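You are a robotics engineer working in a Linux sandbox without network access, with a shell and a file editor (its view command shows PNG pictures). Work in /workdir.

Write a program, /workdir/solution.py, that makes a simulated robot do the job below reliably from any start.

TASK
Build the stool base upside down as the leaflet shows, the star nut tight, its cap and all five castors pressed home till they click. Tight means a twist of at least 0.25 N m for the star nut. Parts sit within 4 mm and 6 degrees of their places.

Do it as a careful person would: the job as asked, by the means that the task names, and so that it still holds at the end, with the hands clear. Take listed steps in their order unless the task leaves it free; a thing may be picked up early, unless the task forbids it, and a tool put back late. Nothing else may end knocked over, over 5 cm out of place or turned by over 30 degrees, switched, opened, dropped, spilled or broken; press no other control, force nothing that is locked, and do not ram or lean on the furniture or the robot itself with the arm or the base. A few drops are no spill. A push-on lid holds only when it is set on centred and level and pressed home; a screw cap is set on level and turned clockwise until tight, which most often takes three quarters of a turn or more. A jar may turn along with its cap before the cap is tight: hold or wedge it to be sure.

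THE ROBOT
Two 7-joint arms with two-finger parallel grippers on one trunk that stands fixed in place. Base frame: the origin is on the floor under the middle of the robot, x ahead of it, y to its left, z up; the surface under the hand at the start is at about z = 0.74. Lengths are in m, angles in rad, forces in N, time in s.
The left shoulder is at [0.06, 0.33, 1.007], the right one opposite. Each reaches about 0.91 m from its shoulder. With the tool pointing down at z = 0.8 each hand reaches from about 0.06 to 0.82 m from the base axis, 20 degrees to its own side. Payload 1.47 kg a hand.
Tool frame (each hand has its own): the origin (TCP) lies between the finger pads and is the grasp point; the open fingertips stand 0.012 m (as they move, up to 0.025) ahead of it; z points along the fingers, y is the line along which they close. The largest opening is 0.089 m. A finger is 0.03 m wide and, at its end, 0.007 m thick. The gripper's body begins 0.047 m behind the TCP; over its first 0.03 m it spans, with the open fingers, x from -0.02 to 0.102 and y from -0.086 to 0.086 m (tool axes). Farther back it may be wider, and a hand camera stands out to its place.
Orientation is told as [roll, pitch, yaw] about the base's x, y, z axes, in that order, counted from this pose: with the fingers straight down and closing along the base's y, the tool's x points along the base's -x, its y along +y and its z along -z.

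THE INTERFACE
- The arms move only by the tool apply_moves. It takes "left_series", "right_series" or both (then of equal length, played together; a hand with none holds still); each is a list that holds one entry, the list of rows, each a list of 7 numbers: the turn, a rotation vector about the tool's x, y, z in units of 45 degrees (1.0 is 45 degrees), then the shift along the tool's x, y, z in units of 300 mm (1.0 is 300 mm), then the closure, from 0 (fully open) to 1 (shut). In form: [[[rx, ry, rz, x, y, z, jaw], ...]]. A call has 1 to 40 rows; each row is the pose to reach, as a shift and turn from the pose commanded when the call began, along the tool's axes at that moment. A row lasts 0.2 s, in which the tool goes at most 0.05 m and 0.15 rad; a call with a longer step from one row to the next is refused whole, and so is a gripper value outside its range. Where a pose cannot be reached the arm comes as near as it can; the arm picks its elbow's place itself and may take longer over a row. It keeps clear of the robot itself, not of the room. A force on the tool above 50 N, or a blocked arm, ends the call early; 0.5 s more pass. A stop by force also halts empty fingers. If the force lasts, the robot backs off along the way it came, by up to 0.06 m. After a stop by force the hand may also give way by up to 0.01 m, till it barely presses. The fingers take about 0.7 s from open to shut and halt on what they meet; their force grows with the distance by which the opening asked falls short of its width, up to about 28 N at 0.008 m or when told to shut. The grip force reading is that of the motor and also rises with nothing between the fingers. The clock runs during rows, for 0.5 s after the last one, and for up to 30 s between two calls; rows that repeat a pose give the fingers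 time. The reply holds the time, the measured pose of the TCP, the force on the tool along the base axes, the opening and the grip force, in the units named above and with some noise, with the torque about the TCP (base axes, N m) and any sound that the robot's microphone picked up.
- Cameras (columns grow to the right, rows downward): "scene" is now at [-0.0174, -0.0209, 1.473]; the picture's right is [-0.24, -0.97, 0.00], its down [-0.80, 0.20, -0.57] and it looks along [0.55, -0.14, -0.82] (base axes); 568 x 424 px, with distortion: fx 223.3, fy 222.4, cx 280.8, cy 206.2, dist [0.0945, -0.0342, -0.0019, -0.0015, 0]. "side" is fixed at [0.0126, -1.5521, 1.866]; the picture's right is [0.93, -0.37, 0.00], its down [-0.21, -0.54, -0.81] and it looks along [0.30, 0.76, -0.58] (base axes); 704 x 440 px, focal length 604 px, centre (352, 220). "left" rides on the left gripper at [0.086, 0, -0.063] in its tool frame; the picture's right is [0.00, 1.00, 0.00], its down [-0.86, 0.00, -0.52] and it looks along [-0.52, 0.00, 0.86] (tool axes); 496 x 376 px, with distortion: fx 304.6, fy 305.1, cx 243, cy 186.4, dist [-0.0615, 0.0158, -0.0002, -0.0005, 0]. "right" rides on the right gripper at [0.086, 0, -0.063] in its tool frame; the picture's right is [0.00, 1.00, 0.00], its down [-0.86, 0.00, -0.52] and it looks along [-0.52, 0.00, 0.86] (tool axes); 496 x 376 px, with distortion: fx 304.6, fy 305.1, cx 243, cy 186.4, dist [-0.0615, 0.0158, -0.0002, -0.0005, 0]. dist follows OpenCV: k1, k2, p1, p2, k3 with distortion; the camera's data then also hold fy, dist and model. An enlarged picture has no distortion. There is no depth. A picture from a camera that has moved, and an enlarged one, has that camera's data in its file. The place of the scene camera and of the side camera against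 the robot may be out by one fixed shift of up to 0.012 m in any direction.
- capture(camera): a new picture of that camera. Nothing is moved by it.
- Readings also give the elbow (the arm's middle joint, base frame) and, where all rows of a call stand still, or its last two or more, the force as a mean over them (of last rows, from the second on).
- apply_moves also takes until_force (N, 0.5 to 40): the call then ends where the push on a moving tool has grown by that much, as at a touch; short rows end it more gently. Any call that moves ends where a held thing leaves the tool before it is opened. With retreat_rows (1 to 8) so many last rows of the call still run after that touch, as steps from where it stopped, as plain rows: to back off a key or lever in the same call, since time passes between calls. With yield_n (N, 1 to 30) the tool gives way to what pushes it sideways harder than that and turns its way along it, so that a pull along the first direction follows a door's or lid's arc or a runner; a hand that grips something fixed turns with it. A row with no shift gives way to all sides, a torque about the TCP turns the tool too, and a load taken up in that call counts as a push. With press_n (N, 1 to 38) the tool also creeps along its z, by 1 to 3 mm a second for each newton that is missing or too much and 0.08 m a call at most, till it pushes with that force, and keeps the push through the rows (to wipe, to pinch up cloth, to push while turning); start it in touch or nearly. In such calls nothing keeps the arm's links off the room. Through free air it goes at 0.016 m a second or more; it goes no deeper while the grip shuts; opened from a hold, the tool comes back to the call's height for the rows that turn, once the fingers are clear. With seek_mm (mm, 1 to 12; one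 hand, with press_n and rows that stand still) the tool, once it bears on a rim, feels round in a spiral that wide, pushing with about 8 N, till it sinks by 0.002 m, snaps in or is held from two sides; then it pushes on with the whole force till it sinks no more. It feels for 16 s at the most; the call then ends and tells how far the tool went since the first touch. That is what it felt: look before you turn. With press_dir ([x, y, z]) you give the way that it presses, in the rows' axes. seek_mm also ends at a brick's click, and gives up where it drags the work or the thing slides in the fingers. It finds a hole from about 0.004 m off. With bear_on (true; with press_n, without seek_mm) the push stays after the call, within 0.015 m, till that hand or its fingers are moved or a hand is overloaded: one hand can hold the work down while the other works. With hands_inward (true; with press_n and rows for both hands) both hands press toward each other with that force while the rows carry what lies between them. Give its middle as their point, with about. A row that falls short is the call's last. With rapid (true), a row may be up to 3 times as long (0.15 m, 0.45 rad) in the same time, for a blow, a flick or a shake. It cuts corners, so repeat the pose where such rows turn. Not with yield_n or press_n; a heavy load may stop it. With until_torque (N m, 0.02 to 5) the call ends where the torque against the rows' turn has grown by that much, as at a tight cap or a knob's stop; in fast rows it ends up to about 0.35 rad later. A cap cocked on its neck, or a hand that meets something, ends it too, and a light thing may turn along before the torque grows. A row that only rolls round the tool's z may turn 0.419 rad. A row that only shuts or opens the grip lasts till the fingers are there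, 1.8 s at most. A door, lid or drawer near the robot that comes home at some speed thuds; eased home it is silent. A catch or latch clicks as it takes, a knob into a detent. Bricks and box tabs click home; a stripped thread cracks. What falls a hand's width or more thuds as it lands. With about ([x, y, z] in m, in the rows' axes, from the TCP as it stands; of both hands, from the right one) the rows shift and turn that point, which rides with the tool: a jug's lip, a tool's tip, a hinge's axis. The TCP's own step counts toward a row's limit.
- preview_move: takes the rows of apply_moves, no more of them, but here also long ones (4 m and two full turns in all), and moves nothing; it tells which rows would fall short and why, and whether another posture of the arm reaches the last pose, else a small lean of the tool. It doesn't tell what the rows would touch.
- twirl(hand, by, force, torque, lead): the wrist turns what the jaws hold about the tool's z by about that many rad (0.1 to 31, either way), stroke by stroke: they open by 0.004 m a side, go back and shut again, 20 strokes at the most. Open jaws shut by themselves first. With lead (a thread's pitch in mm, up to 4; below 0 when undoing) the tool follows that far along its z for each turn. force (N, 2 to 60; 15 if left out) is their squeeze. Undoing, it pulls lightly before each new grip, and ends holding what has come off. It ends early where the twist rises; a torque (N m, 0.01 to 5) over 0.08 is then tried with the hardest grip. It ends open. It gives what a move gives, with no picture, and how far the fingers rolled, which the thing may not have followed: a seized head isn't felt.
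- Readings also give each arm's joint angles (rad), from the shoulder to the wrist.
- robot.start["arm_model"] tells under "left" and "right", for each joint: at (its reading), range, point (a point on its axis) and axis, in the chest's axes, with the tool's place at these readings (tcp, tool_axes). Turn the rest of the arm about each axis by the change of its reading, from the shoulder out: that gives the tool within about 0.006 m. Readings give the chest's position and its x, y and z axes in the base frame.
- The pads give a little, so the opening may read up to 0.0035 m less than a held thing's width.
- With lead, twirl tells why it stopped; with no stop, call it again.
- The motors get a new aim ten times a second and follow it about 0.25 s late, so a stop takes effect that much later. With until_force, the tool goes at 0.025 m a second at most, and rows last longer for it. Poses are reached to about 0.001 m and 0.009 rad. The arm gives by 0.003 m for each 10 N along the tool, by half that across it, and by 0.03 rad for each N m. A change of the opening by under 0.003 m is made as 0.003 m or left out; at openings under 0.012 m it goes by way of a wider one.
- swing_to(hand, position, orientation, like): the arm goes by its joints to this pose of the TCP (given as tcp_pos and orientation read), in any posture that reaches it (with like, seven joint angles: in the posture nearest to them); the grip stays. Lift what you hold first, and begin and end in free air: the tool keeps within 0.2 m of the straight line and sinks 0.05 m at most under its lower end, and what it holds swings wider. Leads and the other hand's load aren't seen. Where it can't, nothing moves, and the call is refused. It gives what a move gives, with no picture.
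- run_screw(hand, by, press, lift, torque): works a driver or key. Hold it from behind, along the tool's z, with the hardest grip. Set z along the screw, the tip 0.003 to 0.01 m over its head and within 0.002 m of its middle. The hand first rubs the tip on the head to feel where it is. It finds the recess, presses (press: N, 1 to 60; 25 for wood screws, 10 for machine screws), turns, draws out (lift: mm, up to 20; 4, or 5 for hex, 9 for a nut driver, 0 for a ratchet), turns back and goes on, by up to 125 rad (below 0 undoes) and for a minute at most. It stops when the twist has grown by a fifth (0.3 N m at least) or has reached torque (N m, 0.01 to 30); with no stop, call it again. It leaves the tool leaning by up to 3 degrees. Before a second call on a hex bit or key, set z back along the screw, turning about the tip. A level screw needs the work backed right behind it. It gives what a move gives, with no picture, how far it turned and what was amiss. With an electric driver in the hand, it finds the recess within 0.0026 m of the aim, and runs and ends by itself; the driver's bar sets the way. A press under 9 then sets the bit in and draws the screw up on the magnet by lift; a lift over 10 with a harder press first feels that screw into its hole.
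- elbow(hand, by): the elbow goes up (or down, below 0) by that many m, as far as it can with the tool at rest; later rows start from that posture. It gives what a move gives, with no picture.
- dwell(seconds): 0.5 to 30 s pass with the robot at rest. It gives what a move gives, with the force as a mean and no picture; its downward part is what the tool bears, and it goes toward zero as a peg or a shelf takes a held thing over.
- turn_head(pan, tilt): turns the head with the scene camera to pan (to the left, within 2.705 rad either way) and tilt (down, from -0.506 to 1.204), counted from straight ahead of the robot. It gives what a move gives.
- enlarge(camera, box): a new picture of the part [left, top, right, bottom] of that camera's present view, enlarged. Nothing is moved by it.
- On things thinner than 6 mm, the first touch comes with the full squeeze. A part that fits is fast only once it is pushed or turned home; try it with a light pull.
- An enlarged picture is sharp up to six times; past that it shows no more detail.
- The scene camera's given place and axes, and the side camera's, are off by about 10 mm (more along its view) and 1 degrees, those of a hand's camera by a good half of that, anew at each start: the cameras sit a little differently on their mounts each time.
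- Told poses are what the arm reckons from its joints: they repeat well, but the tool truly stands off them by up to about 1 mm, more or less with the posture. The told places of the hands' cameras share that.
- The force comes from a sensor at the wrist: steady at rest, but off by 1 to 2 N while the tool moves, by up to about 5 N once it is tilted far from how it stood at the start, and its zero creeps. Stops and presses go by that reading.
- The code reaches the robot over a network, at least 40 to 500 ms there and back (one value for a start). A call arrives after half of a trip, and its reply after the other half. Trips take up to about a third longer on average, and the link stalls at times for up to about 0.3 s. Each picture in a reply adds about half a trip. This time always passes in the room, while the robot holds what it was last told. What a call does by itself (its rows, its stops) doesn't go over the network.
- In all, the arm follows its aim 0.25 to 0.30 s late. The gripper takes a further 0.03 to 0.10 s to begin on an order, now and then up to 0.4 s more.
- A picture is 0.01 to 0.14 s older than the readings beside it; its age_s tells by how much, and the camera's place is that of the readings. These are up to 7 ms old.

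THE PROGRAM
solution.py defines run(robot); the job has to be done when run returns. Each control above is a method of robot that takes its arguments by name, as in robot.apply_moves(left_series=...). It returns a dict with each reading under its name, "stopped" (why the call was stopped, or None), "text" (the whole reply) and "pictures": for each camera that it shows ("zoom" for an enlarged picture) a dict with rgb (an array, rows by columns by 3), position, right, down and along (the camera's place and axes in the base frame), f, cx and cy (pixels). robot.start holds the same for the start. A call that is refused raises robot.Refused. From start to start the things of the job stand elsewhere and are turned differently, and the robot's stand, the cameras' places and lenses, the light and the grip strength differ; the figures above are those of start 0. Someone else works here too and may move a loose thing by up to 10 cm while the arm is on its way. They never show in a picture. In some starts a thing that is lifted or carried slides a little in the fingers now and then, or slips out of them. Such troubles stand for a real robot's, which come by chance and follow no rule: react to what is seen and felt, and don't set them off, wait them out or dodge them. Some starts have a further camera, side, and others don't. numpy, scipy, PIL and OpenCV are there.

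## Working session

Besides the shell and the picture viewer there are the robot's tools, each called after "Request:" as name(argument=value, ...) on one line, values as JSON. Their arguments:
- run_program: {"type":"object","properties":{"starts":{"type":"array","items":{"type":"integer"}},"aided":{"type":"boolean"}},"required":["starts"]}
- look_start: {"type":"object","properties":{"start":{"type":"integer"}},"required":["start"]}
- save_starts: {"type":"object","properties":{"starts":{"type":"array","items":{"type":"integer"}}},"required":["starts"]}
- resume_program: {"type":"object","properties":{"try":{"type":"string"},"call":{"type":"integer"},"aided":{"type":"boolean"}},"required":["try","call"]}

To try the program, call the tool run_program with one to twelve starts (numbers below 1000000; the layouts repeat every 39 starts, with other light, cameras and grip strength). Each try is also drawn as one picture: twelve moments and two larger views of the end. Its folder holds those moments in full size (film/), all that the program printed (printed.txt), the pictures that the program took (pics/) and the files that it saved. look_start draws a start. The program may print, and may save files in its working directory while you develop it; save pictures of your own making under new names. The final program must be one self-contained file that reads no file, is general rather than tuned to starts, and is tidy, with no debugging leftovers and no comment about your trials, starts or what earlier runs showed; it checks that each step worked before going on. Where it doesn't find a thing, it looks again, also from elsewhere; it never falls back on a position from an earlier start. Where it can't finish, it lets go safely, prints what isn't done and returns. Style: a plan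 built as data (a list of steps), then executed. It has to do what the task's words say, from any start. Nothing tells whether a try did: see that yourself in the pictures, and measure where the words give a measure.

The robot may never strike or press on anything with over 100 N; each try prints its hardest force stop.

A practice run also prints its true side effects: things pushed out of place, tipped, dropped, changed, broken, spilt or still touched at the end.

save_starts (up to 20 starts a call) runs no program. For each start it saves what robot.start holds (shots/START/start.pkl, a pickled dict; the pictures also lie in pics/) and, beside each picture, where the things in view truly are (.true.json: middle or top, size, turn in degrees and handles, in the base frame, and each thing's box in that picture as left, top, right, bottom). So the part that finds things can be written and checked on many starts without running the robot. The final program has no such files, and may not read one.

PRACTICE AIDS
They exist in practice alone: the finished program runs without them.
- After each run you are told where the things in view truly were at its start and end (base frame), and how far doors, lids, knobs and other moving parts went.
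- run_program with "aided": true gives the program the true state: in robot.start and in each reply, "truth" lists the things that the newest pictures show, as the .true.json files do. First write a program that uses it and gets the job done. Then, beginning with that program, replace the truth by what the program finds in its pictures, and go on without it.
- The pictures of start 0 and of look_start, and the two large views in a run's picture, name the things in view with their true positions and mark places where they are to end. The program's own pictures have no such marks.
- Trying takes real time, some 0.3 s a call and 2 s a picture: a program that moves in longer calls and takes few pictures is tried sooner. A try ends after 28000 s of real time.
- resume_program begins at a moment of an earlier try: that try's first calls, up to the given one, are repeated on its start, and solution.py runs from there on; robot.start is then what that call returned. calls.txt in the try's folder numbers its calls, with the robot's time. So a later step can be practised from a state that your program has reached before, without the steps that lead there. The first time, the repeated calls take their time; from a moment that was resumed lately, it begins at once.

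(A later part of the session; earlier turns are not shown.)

```bash
cd /workdir/dev; wc -l src/*.py
```

```text
   127 src/10_head.py
    83 src/15_debug.py
   191 src/20_shapes.py
   234 src/30_vision.py
   325 src/35_bench.py
    83 src/40_arms.py
   273 src/45_hands.py
   323 src/50_plan.py
   272 src/60_seeing.py
   145 src/70_handling.py
   277 src/80_steps.py
    80 src/90_run.py
  2413 total
```

```bash
cd /workdir/dev; cat src/80_steps.py src/90_run.py
```

```text
# ---------------------------------------------------------------------------------------------- steps

PUSH_FITS = ("cap", "castor")
GONE_IN = {"leg": 2, "plate": 2, "washer": 12, "nut": 15, "cap": 4.5, "castor": 15}      # mm over its place
AWKWARD = 6.0               # a part that costs more than this to fit is first laid where it is easier to take
NUT_PITCH = 1.5             # mm
NUT_TWIST = 0.45            # N m; the job asks for 0.25 at least


class Job(Handler):
    """The steps of the work."""

    def __init__(self, robot):
        super().__init__(robot)
        self.under_way = None       # the part that is being fitted, and its place

    def make_room(self):
        """One move toward a clear site with the hub in its middle."""
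        bench, hub = self.bench, self.bench.hub
        self.make_sure(hub)
        if self.site is None:
            self.site = choose_site(bench, self.arms)
        arrived = apart(self.site, hub.pose) < 0.008 and tilt_of(hub.pose) < 2 * DEG
        hindrances = [thing for thing in in_the_way(bench, self.site) if thing.name != "leg"]
        hindrances += [] if arrived else in_the_way(bench, self.site, hub_only=True)
        if hindrances:
            self.shift_away(hindrances[0])
        elif arrived:
            hub.place = np.eye(4)
        else:
            goals = [self.site @ turn(Z, 72 * DEG * k) for k in range(5)]
            plan = plan_transfer(self.arms, hub, goals, self.terrain(hub), False)
            if plan is None:
                return self.shift_away(hub)
            self.pick(plan)
            self.set_down(plan.arm, goals[plan.goal])
            self.make_sure(hub, plan.arm)

    def blockers(self, name, places, *but):
        """For each of some places, the loose things that lie where a part of this kind would be, or under it."""
        hub, skin = self.bench.hub.pose, skin_of(KINDS[name].shape)
        grounds = [(thing, footprint([thing.body], 0.006)) for thing in self.bench.things if thing.free and thing not in but]
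        return [[thing for thing, ground in grounds if ground[cells(carry(hub @ place, skin))].any()] for place in places]

    def plan_fitting(self, thing, pose=None):
        """The best transfer of a part to a place in the assembly, and that place; with a pose, as if it lay so."""
        part = thing if pose is None else replace(thing, pose=pose)
        if part.name == "castor" and not part.lies_well:    # only on its side does it show just where its stem is
            return None
        places = places_for(part.name, self.bench)
        if part.name in ("leg", "castor"):
            places = [place for place, others in zip(places, self.blockers(part.name, places, thing)) if not others]
        plan = plan_transfer(self.arms, part, [self.bench.hub.pose @ place for place in places], self.terrain(thing), True)
        debug("plan", thing.name, part.middle, plan and plan.cost)
        return (plan, places[plan.goal]) if plan else None

    def effort(self, thing, pose):
        """What it would cost to fit a part if it lay in this pose."""
        choice = self.plan_fitting(thing, pose)
        return choice[0].cost if choice else np.inf

    def choose_part(self, name):
        """The next part of a kind, seen from close by, with its transfer and place where it can be fitted as it lies."""
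        bench = self.bench
        parts = sorted((thing for thing in bench.all(name) if thing.free), key=lambda thing: apart(thing.pose, bench.hub.pose))
        if not parts:
            raise Trouble(f"no {name} was found")
        choices = []
        for part in parts:
            choices += filter(None, [self.plan_fitting(part)])
            if choices and choices[-1][0].cost < (4.5 if name == "castor" else 3):
                break
        plan, place = min(choices, key=lambda choice: choice[0].cost, default=(None, None))
        part = plan.thing if plan else parts[0]
        if part.sure:
            return part, plan, place
        self.make_sure(part, plan and plan.arm)
        return self.choose_part(name)

    def clear_way(self, part):
        """One move toward fitting a part: a slot is cleared, or the part is laid where a fit grip can be had."""
        blockers = self.blockers("leg", places_for("leg", self.bench))
        if blockers and all(blockers):
            self.shift_away(min(blockers, key=len)[0])
        else:
            self.shift_away(part, lambda pose: np.isfinite(self.effort(part, pose)))

    def line_up(self, arm, place):
        """Corrects the load over its place in the assembly, till it is 2 mm from entering; returns that place."""
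        thing, hub = arm.load, self.bench.hub
        mouth, entry = MOUTH[thing.name], ENTRY[thing.name]
        for height in (0.008, 0.002, 0.002, 0.002):
            view = arm.look(carry(hub.pose @ place, mouth) + [0, 0, entry], 0.09 if thing.name in ("plate", "castor") else 0.05)
            self.see_load(arm, view)
            if thing.name == "castor":
                place = self.see_socket(place, view, side_on=True)
            else:
                self.see_core(view)
            if thing.name != "leg":
                place = spun_like(place, inv(hub.pose) @ thing.pose, mouth)
            goal = lifted(hub.pose @ place, entry + height)
            miss = carry(thing.pose, mouth) - carry(goal, mouth)
            debug("line up", (miss * 1000).round(2), (difference(goal, thing.pose)[3:] / DEG).round(2))
            if length(miss[:2]) < 0.5 * MM and abs(miss[2]) < 1 * MM and length(difference(goal, thing.pose)[3:]) < 1 * DEG:
                break
            arm.move(goal @ inv(arm.hold), 0.005, 2, until_force=7)
        return place

    def miss_of(self, thing, place):
        """How far the mouth of a part is from where it is to be."""
        return carry(thing.pose, MOUTH[thing.name]) - carry(self.bench.hub.pose @ place, MOUTH[thing.name])

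    def height_over(self, thing, place):
        return self.miss_of(thing, place)[2]

    def lower(self, arm, place):
        """Lets the load down toward its place till it bears on something; tells whether it has gone in."""
        thing = arm.load
        overhang = -carry(inv(arm.hold), hand_points(30)[0])[:, 2].min()
        beyond = -max(overhang, 0) - 1.5 * MM if thing.name == "washer" else 2 * MM
        arm.move(lifted(arm.pose, -self.height_over(thing, place) - beyond), 0.002, until_force=4)
        miss = self.miss_of(thing, place)
        debug("short", miss * 1000)
        return miss[2] < GONE_IN[thing.name] * MM and length(miss[:2]) < 4.5 * MM

    def insert(self, arm, place):
        """Lets the load into its place, feeling for the way in where it bears on a rim; returns that place."""
        thing = arm.load
        self.travel(arm, lifted(self.bench.hub.pose @ place @ inv(arm.hold), ENTRY[thing.name] + 0.02))
        for _ in range(3):
            place = self.line_up(arm, place)
            arm.sounds = ""
            if self.lower(arm, place):
                return place
            arm.seek()
            if arm.clicked or self.lower(arm, place):
                return place
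            arm.glide(lifted(arm.pose, ENTRY[thing.name] + 0.015 - self.height_over(thing, place)), 0.005)
        raise Trouble(f"the {thing.name} did not go in")

    def fit_part(self, name):
        """Brings one part into the assembly, clears its way, or presses down one that is in but not home."""
        for thing in self.bench.fitted(name):
            if not thing.home:
                return self.press_down(thing)
        thing, plan, place = self.choose_part(name)
        if plan is None:
            return self.clear_way(thing)
        if plan.cost > AWKWARD and self.set_aside(thing, lambda pose: self.effort(thing, pose) < plan.cost - 2):
            return
        arm = plan.arm
        if name == "castor":
            for view in self.close_views(arm, carry(self.bench.hub.pose @ place, STEM_ROOT), 0.03, 1):
                place = self.see_socket(place, view, side_on=False)
        self.pick(plan)
        self.under_way = thing, place
        place = self.insert(arm, place)
        if name in PUSH_FITS:
            for force in (18, 28, 38):
                if not arm.clicked and self.height_over(thing, place) > -3 * MM:
                    arm.press(force, 5)
                    debug("short", self.height_over(thing, place))
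            arm.press(2, 5)
        thing.clicked = arm.clicked
        self.release(arm)
        self.confirm(thing, place, [arm.look(thing.middle, thing.kind.shape.radius + 0.02)])
        self.under_way = None

    def confirm(self, thing, place, views):
        """Checks in pictures that a part is in its place, and whether it is home there."""
        if not self.see_seat(thing, place, views):
            raise Trouble(f"the {thing.name} is not seen in its place")
        height = self.height_over(thing, place)
        thing.home = thing.clicked and height < 5 * MM if thing.name in PUSH_FITS else thing.name != "nut" and height < 3.3 * MM
        if thing.home:
            thing.place = place if thing.name == "leg" else spun_like(place, thing.place, MOUTH[thing.name])
            thing.pose = self.bench.hub.pose @ thing.place
        if thing.home and thing.name == "leg":
            self.see_leg(thing, views)
        debug_state(self, thing.name + "_done")

    def press_down(self, thing):
        """Presses on a fitted part from above with the fingertips; plate and washer are pressed beside the stud."""
        gap = 0.016 if thing.name in ("plate", "washer") else 0.0
        spot = {"leg": [-45, 0, 35.2], "castor": [6, 0, 25], "plate": [0, 0, 13], "washer": [0, 0, 2], "cap": [0, 0, 12]}
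        point = carry(thing.pose, np.multiply(spot[thing.name], MM)) + (finger_reach(gap) + 0.03) * Z
        yaws = np.arange(0, 360, 30 if thing.kind.period == 0 else 180) * DEG + heading(thing.pose[:3, 0])
        tools = np.array([tool_at(point, yaw, lean * DEG) for yaw in yaws for lean in (0, 12, 24)])
        terrain = self.terrain()
        costs = [arm.reach(tools, terrain, 0.03)[1] + terrain.crowding(tools, [gap]) + 4 * lean_of(tools) for arm in self.arms]
        hand, best = np.unravel_index(np.argmin(costs), np.shape(costs))
        if np.isinf(np.min(costs)):
            raise Trouble(f"no hand gets over the {thing.name}")
        arm, tool = self.arms[hand], tools[best]
        tool = shift(*finger_reach(gap) * (-Z - tool[:3, 2])) @ tool
        self.travel(arm, tool)
        arm.set_gap(gap)
        arm.sounds = ""
        if not arm.move(lifted(tool, -0.04), 0.003, until_force=3)["stopped"]:
            raise Trouble(f"the fingers did not meet the {thing.name}")
        for force in (24, 38) if thing.name in PUSH_FITS else (12,):
            if not arm.clicked:
                arm.press(force, 6)
        arm.glide(lifted(arm.pose, 0.04), 0.01)
        place = home_place(thing)
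        self.under_way, thing.place, thing.clicked = (thing, place), None, True
        self.confirm(thing, place, self.two_views(thing, arm))
        self.under_way = None
        if not thing.home:
            thing.place, thing.sure = (thing.place, True) if thing.name in PUSH_FITS else (None, False)
            raise Trouble(f"the {thing.name} does not go home")

    def tighten(self):
        """One hand holds a leg while the other screws the nut down till it is tight."""
        bench = self.bench
        nut = bench.fitted("nut")[0]
        place = home_place(nut)
        turner, yaw, leg, grasp = plan_tightening(bench, self.arms)
        holder = self.other(turner)
        for arm in self.arms:
            arm.open_wide()

        def over_nut(height, yaw):
            return tool_at(bench.hub.pose[:3, 3] * [1, 1, 0] + (nut.pose[2, 3] + finger_reach(0.042) + 2.5 * MM + height) * Z, yaw)

        def see_nut():
            view = turner.look(nut.middle, 0.06)
            self.see_core(view)
            if not self.see_seat(nut, place, [view]):
                raise Trouble("the nut is not seen on the stud")
            return self.height_over(nut, place)

        self.travel(turner, over_nut(0.03, yaw))
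        around = self.terrain(extra=[(TURNING_HAND, bench.hub.pose)])
        holder.travel(lifted(leg.pose @ grasp.tool, FEELING_HEIGHT), around)
        self.see_leg(leg, [holder.look(leg.middle, 0.1)])
        self.close_on(holder, leg, grasp)
        height, tight = see_nut(), False
        for _ in range(5):
            turner.jaw = 1 - 0.056 / WIDEST
            yaw = heading(turner.pose[:3, 0])
            turner.glide(over_nut(0.02, yaw), 0.02, 3)
            if turner.move(over_nut(0, yaw), 0.004, until_force=6)["stopped"]:
                raise Trouble("the fingers met something on their way down to the nut")
            angle = min(31.0, 2 * np.pi * (max(height, 0) / MM / NUT_PITCH + 1))
            reply = turner.call("twirl", hand=turner.name, by=float(angle), force=15, torque=NUT_TWIST, lead=NUT_PITCH)
            turner.jaw = 1 - turner.gap / WIDEST
            turner.move(lifted(turner.pose, 0.03), 0.01)
            turner.unwind()
            height = see_nut()
            if "torque asked" in (reply["stopped"] or ""):
                tight = height < 3 * MM
                break
        self.release(holder)
        holder.travel(holder.rest, around)
        if not tight:
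            raise Trouble("the nut did not come down tight")
        nut.place, nut.home = home_place(nut), True
        bench.move_assembly(bench.hub.pose)
        debug_state(self, "tight")

    def recover(self):
        """Frees the hands and finds everything anew, also a part that may have come to rest in its place."""
        self.free_hands()
        if not self.calibrated:
            return
        bench, views = self.bench, self.photograph_bench()
        if bench.fitted("hub"):
            self.find_base(views)
        if self.under_way:
            (thing, place), self.under_way = self.under_way, None
            thing.pose, thing.place = bench.hub.pose @ place, None
            self.see_seat(thing, place, self.two_views(thing))
        self.site = bench.hub.pose if bench.fitted("leg") else None
        self.take_stock(views, bench.assembly() if bench.fitted("leg") else [])


# ----------------------------------------------------------------------------------------------- plan

@dataclass(frozen=True)
class Step:
    title: str
    action: callable        # does the step, or one part of it
    done: callable          # tells whether all of it is done


def all_home(name):
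    return lambda job: sum(thing.home for thing in job.bench.fitted(name)) == KINDS[name].count


def fit_one(name):
    return lambda job: job.fit_part(name)


PLAN = [
    Step("find the parts", Job.get_bearings, lambda job: job.calibrated),
    Step("set the hub where the base has room", Job.make_room, lambda job: bool(job.bench.fitted("hub"))),
    Step("drop the five legs into the hub", fit_one("leg"), all_home("leg")),
    Step("lay the clamp plate over the stud", fit_one("plate"), all_home("plate")),
    Step("lay the washer on the plate", fit_one("washer"), all_home("washer")),
    Step("set the star nut on the stud", fit_one("nut"), lambda job: bool(job.bench.fitted("nut"))),
    Step("screw the star nut tight", Job.tighten, all_home("nut")),
    Step("press the cap home", fit_one("cap"), all_home("cap")),
    Step("press the five castors home", fit_one("castor"), all_home("castor")),
]
SETBACKS = (Trouble, ValueError, IndexError, cv2.error)     # the last three come of pictures that show too little
MOST_TROUBLES = 7       # in a row
MOST_TIME = 4500        # s


def execute(job):
    """Works through the plan, and takes up again a step that failed; returns the steps that are left."""
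    troubles, shaken = 0, False
    while troubles <= MOST_TROUBLES and job.readings["t"] < MOST_TIME:
        step = next((step for step in PLAN if not step.done(job)), None)
        if step is None:
            break
        try:
            if shaken:
                job.recover()
                shaken = False
            else:
                debug_state(job, step.title.replace(" ", "_")[:16])
                step.action(job)
                troubles = 0
        except SETBACKS as trouble:
            print(f"{step.title}: {trouble}")
            debug("TROUBLE", step.title, trouble, "" if isinstance(trouble, Trouble) else __import__("traceback").format_exc())
            troubles, shaken = troubles + 1, True
    return [step for step in PLAN if not step.done(job)]


def withdraw(job):
    """Leaves both hands empty and clear of the work; a load that finds no place is let down where it is."""
    for attempt in range(4):
        try:
            for arm in job.arms:
                if arm.load and attempt > 1:
                    arm.move(lifted(arm.pose, job.bench.level - arm.pose[2, 3]), 0.01, until_force=4)
                    job.release(arm)
            job.free_hands()
            for arm in job.arms:
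                job.park(arm)
            return
        except SETBACKS as trouble:
            print(f"withdrawing: {trouble}")


def run(robot):
    job = debug_start(robot)
    try:
        left = execute(job)
        debug_state(job, "end")
        withdraw(job)
        print("not done: " + "; ".join(step.title for step in left) if left else "all steps are done")
    except Exception:
        import traceback; debug(traceback.format_exc()); print(traceback.format_exc()[-500:])
```

```bash
cd /workdir/dev; cat src/70_handling.py src/10_head.py src/15_debug.py
```

```text
# ------------------------------------------------------------------------------------------- handling

class Handler(Lookout):
    """Picks things up and puts them down."""

    def __init__(self, robot):
        super().__init__(robot)
        self.site = None

    def look_at_load(self, arm):
        view = arm.look(arm.load.middle, arm.load.kind.shape.radius + 0.012)
        self.see_load(arm, view)
        return view

    def close_on(self, arm, thing, grasp):
        """Goes down from over a thing and pinches it; on a washer that lies flat, the tips slide on its ground."""
        goal = thing.pose @ grasp.tool
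        arm.jaw = 1 - grasp.opening / WIDEST
        arm.glide(backed(goal, FEELING_HEIGHT - 0.01), settle=3)
        grazing = thing.name == "washer" and carry(grasp.tool, [0, 0, finger_reach(grasp.width)])[2] > 0
        if arm.move(goal, 0.005, until_force=6)["stopped"] and apart(arm.pose, goal) > 2.5 * MM:
            raise Trouble(f"the fingers met something on their way down to the {thing.name}")
        if grazing:
            arm.press(2.5, 6)
            arm.jaw = 1.0
            arm.press(2.5, 8)
        else:
            arm.set_gap(0.0)
        if abs(arm.gap + 1 * MM - grasp.width) > 5 * MM:
            raise Trouble(f"the fingers did not close on the {thing.name}")

    def pick(self, plan):
        arm, thing, grasp = plan.arm, plan.thing, plan.grasp
        debug("pick", thing.name, arm.name, "cost", plan.cost, "lean", lean_of(thing.pose @ grasp.tool) / DEG, lean_of(grasp.tool) / DEG, "slope", (thing.pose @ grasp.tool)[2, 1], "open", grasp.opening, carry(inv(grasp.tool), np.zeros(3)))
        arm.open_wide()
        self.travel(arm, backed(thing.pose @ grasp.tool, FEELING_HEIGHT))
        view = arm.look(thing.middle, thing.kind.shape.radius + 0.012)
        pose, agreement = fit(alone(thing.kind.shape), thing.pose, [view], SHIFTED, self.bench.bodies(thing))
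        debug("hover", (difference(thing.pose, pose) * 1000).round(2), agreement)
        debug_fit("hover", [view], [(thing.kind.shape, pose)], self.bench.bodies(thing))
        if agreement < 0.4:
            raise Trouble(f"the {thing.name} is no longer where it was")
        thing.pose = pose
        self.bench.bad_grips.append(pose @ grasp.tool)
        self.close_on(arm, thing, grasp)
        arm.load, arm.hold, arm.source = thing, inv(arm.pose) @ pose, pose
        arm.glide(lifted(arm.pose, 0.035), 0.008)
        self.look_at_load(arm)
        self.bench.bad_grips.pop()
        self.draw_in(arm)

    def draw_in(self, arm):
        """Brings a load that hangs near an edge of the bench further in, just clear of what lies there."""
        spot = arm.load.middle[:2]
        inner = GRID[self.bench.inside(SAFE_MARGIN)]
        step = inner[length(inner - spot).argmin()] - spot
        way = np.array([shift(*share * step) @ arm.pose for share in np.linspace(0, 1, 12)])
        rise = max(0.0, 0.008 - self.terrain().headroom(way, arm.bulk(), (10,)).min())
        if length(step) > 0.02 and rise < 0.04 and np.isfinite(arm.reach([lifted(way[-1], rise)], self.terrain(), CRUISE)[1][0]):
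            if rise > 1 * MM:
                arm.glide(lifted(way[0], rise), 0.015, 0)
            arm.glide(lifted(way[-1], rise), 0.02, 0)

    def release(self, arm):
        """Opens the fingers a little, the lower one staying where it is, and draws them away."""
        line = arm.pose[:3, 1]
        arm.load, arm.jaw = None, max(0.0, 1 - (arm.gap + 9 * MM) / WIDEST)
        arm.move(shift(*4.5 * MM * line * line[2]) @ arm.pose, settle=2)
        arm.glide(backed(arm.pose, 0.05), 0.015, 0)

    def set_down(self, arm, goal, anyhow=False):
        """Lowers the load by feel and lets go of it; anyhow, also where it bears on something too early."""
        thing = arm.load
        goal = grounded(thing.kind.shape, goal, self.bench.level)
        self.travel(arm, lifted(goal @ inv(arm.hold), FEELING_HEIGHT))
        with suppress(Trouble):
            self.look_at_load(arm)
        tool = goal @ inv(arm.hold)
        arm.move(lifted(tool, FEELING_HEIGHT - 0.01), 0.01, 0)
        if not arm.move(lifted(tool, 0.008), 0.005, 0, until_force=4)["stopped"]:
            arm.move(lifted(tool, -0.003), 0.0015, until_force=3)
        if arm.pose[2, 3] - tool[2, 3] > 0.012 and not anyhow:
            self.bench.things.append(Thing(thing.kind, goal))
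            raise Trouble(f"the {thing.name} met something on its way down")
        thing.pose, thing.sure = goal, False
        self.release(arm)

    def set_aside(self, thing, useful=None):
        """Moves a thing to a roomy place, the right way up if it can; tells whether there was a way.

        useful tells of a pose whether a thing that lies well already is worth moving there.
        """
        self.make_sure(thing)
        for goals, costs in spare_places(self.bench, self.arms, thing, self.site):
            for _ in range(5):
                plan = plan_transfer(self.arms, thing, goals, self.terrain(thing), False, costs)
                if plan is None:
                    break
                goal = goals[plan.goal]
                debug("aside", thing.name, thing.middle, "->", carry(goal, thing.kind.middle), tilt_of(goal) / DEG)
                if not (useful and thing.lies_well) or useful(grounded(thing.kind.shape, goal, self.bench.level)):
                    self.pick(plan)
                    self.set_down(plan.arm, goal)
                    return True
                costs = costs + 20 * (length(goals[:, :2, 3] - goal[:2, 3]) < 0.06)
        return False

    def shift_away(self, thing, useful=None):
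        """Sets a thing aside, or else a neighbour that hinders the fingers."""
        neighbours = sorted((other for other in self.bench.things if other.free and other is not thing and
                             (footprint([other.body]) & footprint([thing.body], 0.08)).any()),
                            key=lambda other: length(other.middle - thing.middle))
        if not self.set_aside(thing, useful) and not any(map(self.set_aside, neighbours)):
            raise Trouble(f"there is no way to take hold of the {thing.name}")

    def put_back(self, arm):
        """Gets rid of the load, at a roomy place or else where it came from."""
        terrain = self.terrain()
        for goals, costs in spare_places(self.bench, self.arms, arm.load, self.site):
            tools = shift(z=SHORT_DROP) @ goals @ inv(arm.hold)
            usable = np.flatnonzero(lean_of(tools) < MOST_LEAN)[:600]
            if len(usable):
                costs = (costs + lean_of(tools))[usable] + terrain.crowding(tools[usable], (arm.gap, arm.gap + 9 * MM))
                costs += arm.reach(tools[usable], terrain, CRUISE)[1]
                if np.isfinite(costs.min()):
                    return self.set_down(arm, goals[usable[costs.argmin()]], anyhow=True)
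        self.set_down(arm, arm.source, anyhow=True)

    def free_hands(self):
        """Lets go of what stands on the bench, lifts both hands and puts down what they carry."""
        for arm in self.arms:
            if not arm.load and arm.jaw == 1:
                arm.set_gap(arm.gap + 9 * MM)
            if arm.pose[2, 3] < self.bench.level + 0.16:
                arm.move((lifted if arm.load else backed)(arm.pose, 0.06), 0.01)
            if not arm.load:
                arm.unwind()
        for arm in sorted(self.arms, key=lambda arm: arm.pose[2, 3]):
            if not arm.load:
                self.park(arm)
        for arm in self.arms:
            if arm.load:
                self.put_back(arm)


"""Builds the stool base upside down: legs, clamp plate, washer, star nut, cap, castors.

The hand cameras survey the bench and are calibrated on the hub.  Every part is located by fitting the
edges of its model to pictures, on the bench and again in the fingers.  The job is a list of steps
(PLAN); each step is checked before the next one begins.  Lengths are in metres unless marked as mm.
"""
import itertools
from contextlib import suppress
from dataclasses import dataclass, field, replace
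from functools import cached_property, lru_cache

import cv2
import numpy as np
from scipy.optimize import least_squares
from scipy.spatial import ConvexHull
from scipy.spatial.transform import Rotation

MM = 0.001
DEG = np.pi / 180
HANDS = ("left", "right")
X, Y, Z = np.eye(3)


class Trouble(Exception):
    """A step did not work as planned."""


class Refusal(Trouble):
    """The robot refused a call, and nothing moved."""


# ---------------------------------------------------------------------------------------------- poses

def turn(axis, angle=1.0):
    """The pose that turns about an axis through the origin."""
    pose = np.eye(4)
    pose[:3, :3] = cv2.Rodrigues(np.asarray(axis, float) * angle)[0]
    return pose


def shift(x=0.0, y=0.0, z=0.0):
    pose = np.eye(4)
    pose[:3, 3] = x, y, z
    return pose


def frame(origin, x, y, z):
    pose = np.eye(4)
    pose[:3] = np.column_stack([x, y, z, origin])
    return pose


def inv(pose):
    return np.linalg.inv(pose)


def carry(pose, points):
    """The points as moved by a pose."""
    return np.asarray(points) @ pose[:3, :3].T + pose[:3, 3]


def length(vectors):
    return np.linalg.norm(vectors, axis=-1)


def unit(vectors):
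    return vectors / (length(vectors)[..., None] + 1e-12)


def rotvec(pose):
    return Rotation.from_matrix(pose[..., :3, :3]).as_rotvec()


def heading(vector):
    return np.arctan2(vector[1], vector[0])


def wrap(angle, period=2 * np.pi):
    return (angle + period / 2) % period - period / 2


def tilt_of(pose):
    """The angle between a pose's z and straight up."""
    return np.arccos(np.clip(pose[2, 2], -1, 1))


def lifted(pose, height):
    return shift(z=height) @ pose


def way_out(tools):
    """The direction in which fingers leave what lies between them: as near to straight up as their pads allow."""
    return unit(Z - tools[..., :3, 1] * tools[..., 2:3, 1])


def backed(tool, distance):
    return shift(*distance * way_out(tool)) @ tool


def apart(a, b):
    return length(a[:3, 3] - b[:3, 3])


def swing(source, target):
    """The shortest turn that takes one direction to another."""
    axis = np.cross(source, target)
    if length(axis) < 1e-9:
        axis = np.cross(source, [0.36, 0.48, 0.8])
    return turn(unit(axis), np.arccos(np.clip(np.dot(source, target), -1, 1)))


def turned_at(pose, rotation, point):
    """The pose after a turn about a point, both given in the base frame."""
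    return shift(*point) @ rotation @ shift(*-np.asarray(point)) @ pose


def nudged(pose, step):
    """The pose after a small shift and turn along its own axes."""
    return pose @ shift(*step[:3]) @ turn(step[3:])


def difference(a, b):
    """The shift and turn, along the axes of pose a, that lead to pose b."""
    step = inv(a) @ b
    return np.concatenate([step[:3, 3], rotvec(step)])


import pickle, os, time
DBG = {"n": 0, "log": None, "t0": time.time(), "save": False}


def debug(*words):
    with np.printoptions(precision=4, suppress=True, linewidth=200):
        text = " ".join(f"{w:.4g}" if isinstance(w, (float, np.floating)) else str(w) for w in words)
    if DBG["log"]:
        DBG["log"].write(text + "\n"); DBG["log"].flush()
    elif not DBG.get("quiet"):
        print(text)


def debug_call(arm, control, arguments, reply):
    DBG["n"] += 1
    h = arm.name
    extra = [l for l in reply["text"].split("\n") if not l.startswith(("t:", "stopped", "left_", "right_", "chest", "head", "left joints", "right joints"))]
    opts = {k: v for k, v in arguments.items() if not k.endswith("series") and k not in ("position", "orientation", "like", "hand")}
    debug(f"    #{DBG['n']} t={reply['t']} {h[0]} {control[:5]}", opts or "", reply[h + "_tcp_pos"], "F", reply[h + "_wrist_force"], "M", reply[h + "_wrist_torque"],
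          "gap", reply[h + "_finger_gap"], reply[h + "_grip_force"], reply["stopped"] or "", extra or "")


def debug_look(arm, view, reply):
    DBG["n"] += 1
    view.number = DBG["n"]
    debug(f"    #{DBG['n']} look {arm.name[0]}", (difference(arm.pose, view.tool) * 1000).round(1))
    DBG["truth"] = reply.get("truth")
    if reply.get("heard"): debug("heard", reply["heard"])
    if DBG["save"]:
        p = dict(reply["pictures"]["zoom"]); p["rgb"] = cv2.imencode(".png", p["rgb"])[1]
        pickle.dump(dict(picture=p, hand=arm.name, gap=arm.gap, error=arm.lens.error, offset=np.mean(arm.lens.offsets, 0), hue=arm.lens.bench_hue, truth=reply.get("truth")), open(f"v{DBG['n']:04d}.pkl", "wb"))


def debug_fit(tag, views, bodies, others=()):
    if DBG["save"]:
        names = {k.shape: n for n, k in KINDS.items()}
        for view in views:
            pickle.dump(dict(view=view.number, bodies=[(names[s], p) for s, p in bodies], others=[(names[s], p) for s, p in others]), open(f"f{view.number:04d}_{tag}.pkl", "wb"))


def debug_state(job, tag):
    if not DBG["save"] or not job.calibrated:
        return
    b = job.bench
    st = dict(n=DBG["n"], level=b.level, top=np.packbits(b.top), site=job.site, surveys=job.surveys,
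              things=[dict(t.__dict__, kind=t.kind.name) for t in b.things],
              arms=[dict(error=a.lens.error, offset=np.mean(a.lens.offsets, 0), hue=a.lens.bench_hue, pose=a.pose, jaw=a.jaw, hold=a.hold, load=b.things.index(a.load) if a.load else None) for a in job.arms],
              start={k: v for k, v in job.arms[0].robot.start.items() if k in ("arm_model", "chest position", "chest axes")},
              readings={k: v for k, v in job.arms[0].readings.items() if k not in ("pictures", "truth", "arm_model")},
              optics={h: dict(job.arms[0].robot.start["pictures"][h], rgb=job.arms[0].robot.start["pictures"][h]["rgb"].shape) for h in HANDS})
    pickle.dump(st, open(f"s{DBG['n']:04d}_{tag}.pkl", "wb"))
    debug("STATE", DBG["n"], tag, "real", round(time.time() - DBG["t0"]))


def debug_restore(robot, blob):
    import base64, zlib
    st = pickle.loads(zlib.decompress(base64.b64decode(blob))) if isinstance(blob, str) else blob
    class Again:
        Refused = getattr(robot, "Refused", Exception)
        start = {**st["readings"], **st["start"], "pictures": {h: dict(p, rgb=np.zeros(p["rgb"], np.uint8)) for h, p in st["optics"].items()}}
        def __getattr__(self, name):
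            return getattr(robot, name)
    job = Job(Again())
    b = job.bench
    b.level, job.site = st["level"], st["site"]
    b.top = np.unpackbits(st["top"])[:b.top.size].reshape(b.top.shape) > 0
    b.things = [Thing(None, None) for t in st["things"]]
    for t, z in zip(b.things, st["things"]):
        t.__dict__.update(z, kind=KINDS[z["kind"]])
    job.calibrated, job.surveys = True, st.get("surveys", 1)
    for a, z in zip(job.arms, st["arms"]):
        a.lens.error, a.lens.bench_hue, a.pose, a.jaw, a.hold = z["error"], z["hue"], z["pose"], z["jaw"], z["hold"]
        a.lens.offsets = [z.get("offset", np.zeros(6))] * 20
        a.load = None if z["load"] is None else b.things[z["load"]]
    DBG["n"] = st["n"]
    return job


def debug_start(robot):
    DBG.update(log=open("log.txt", "w"), save=True)
    return debug_restore(robot, STATE) if "STATE" in globals() else Job(robot)
```

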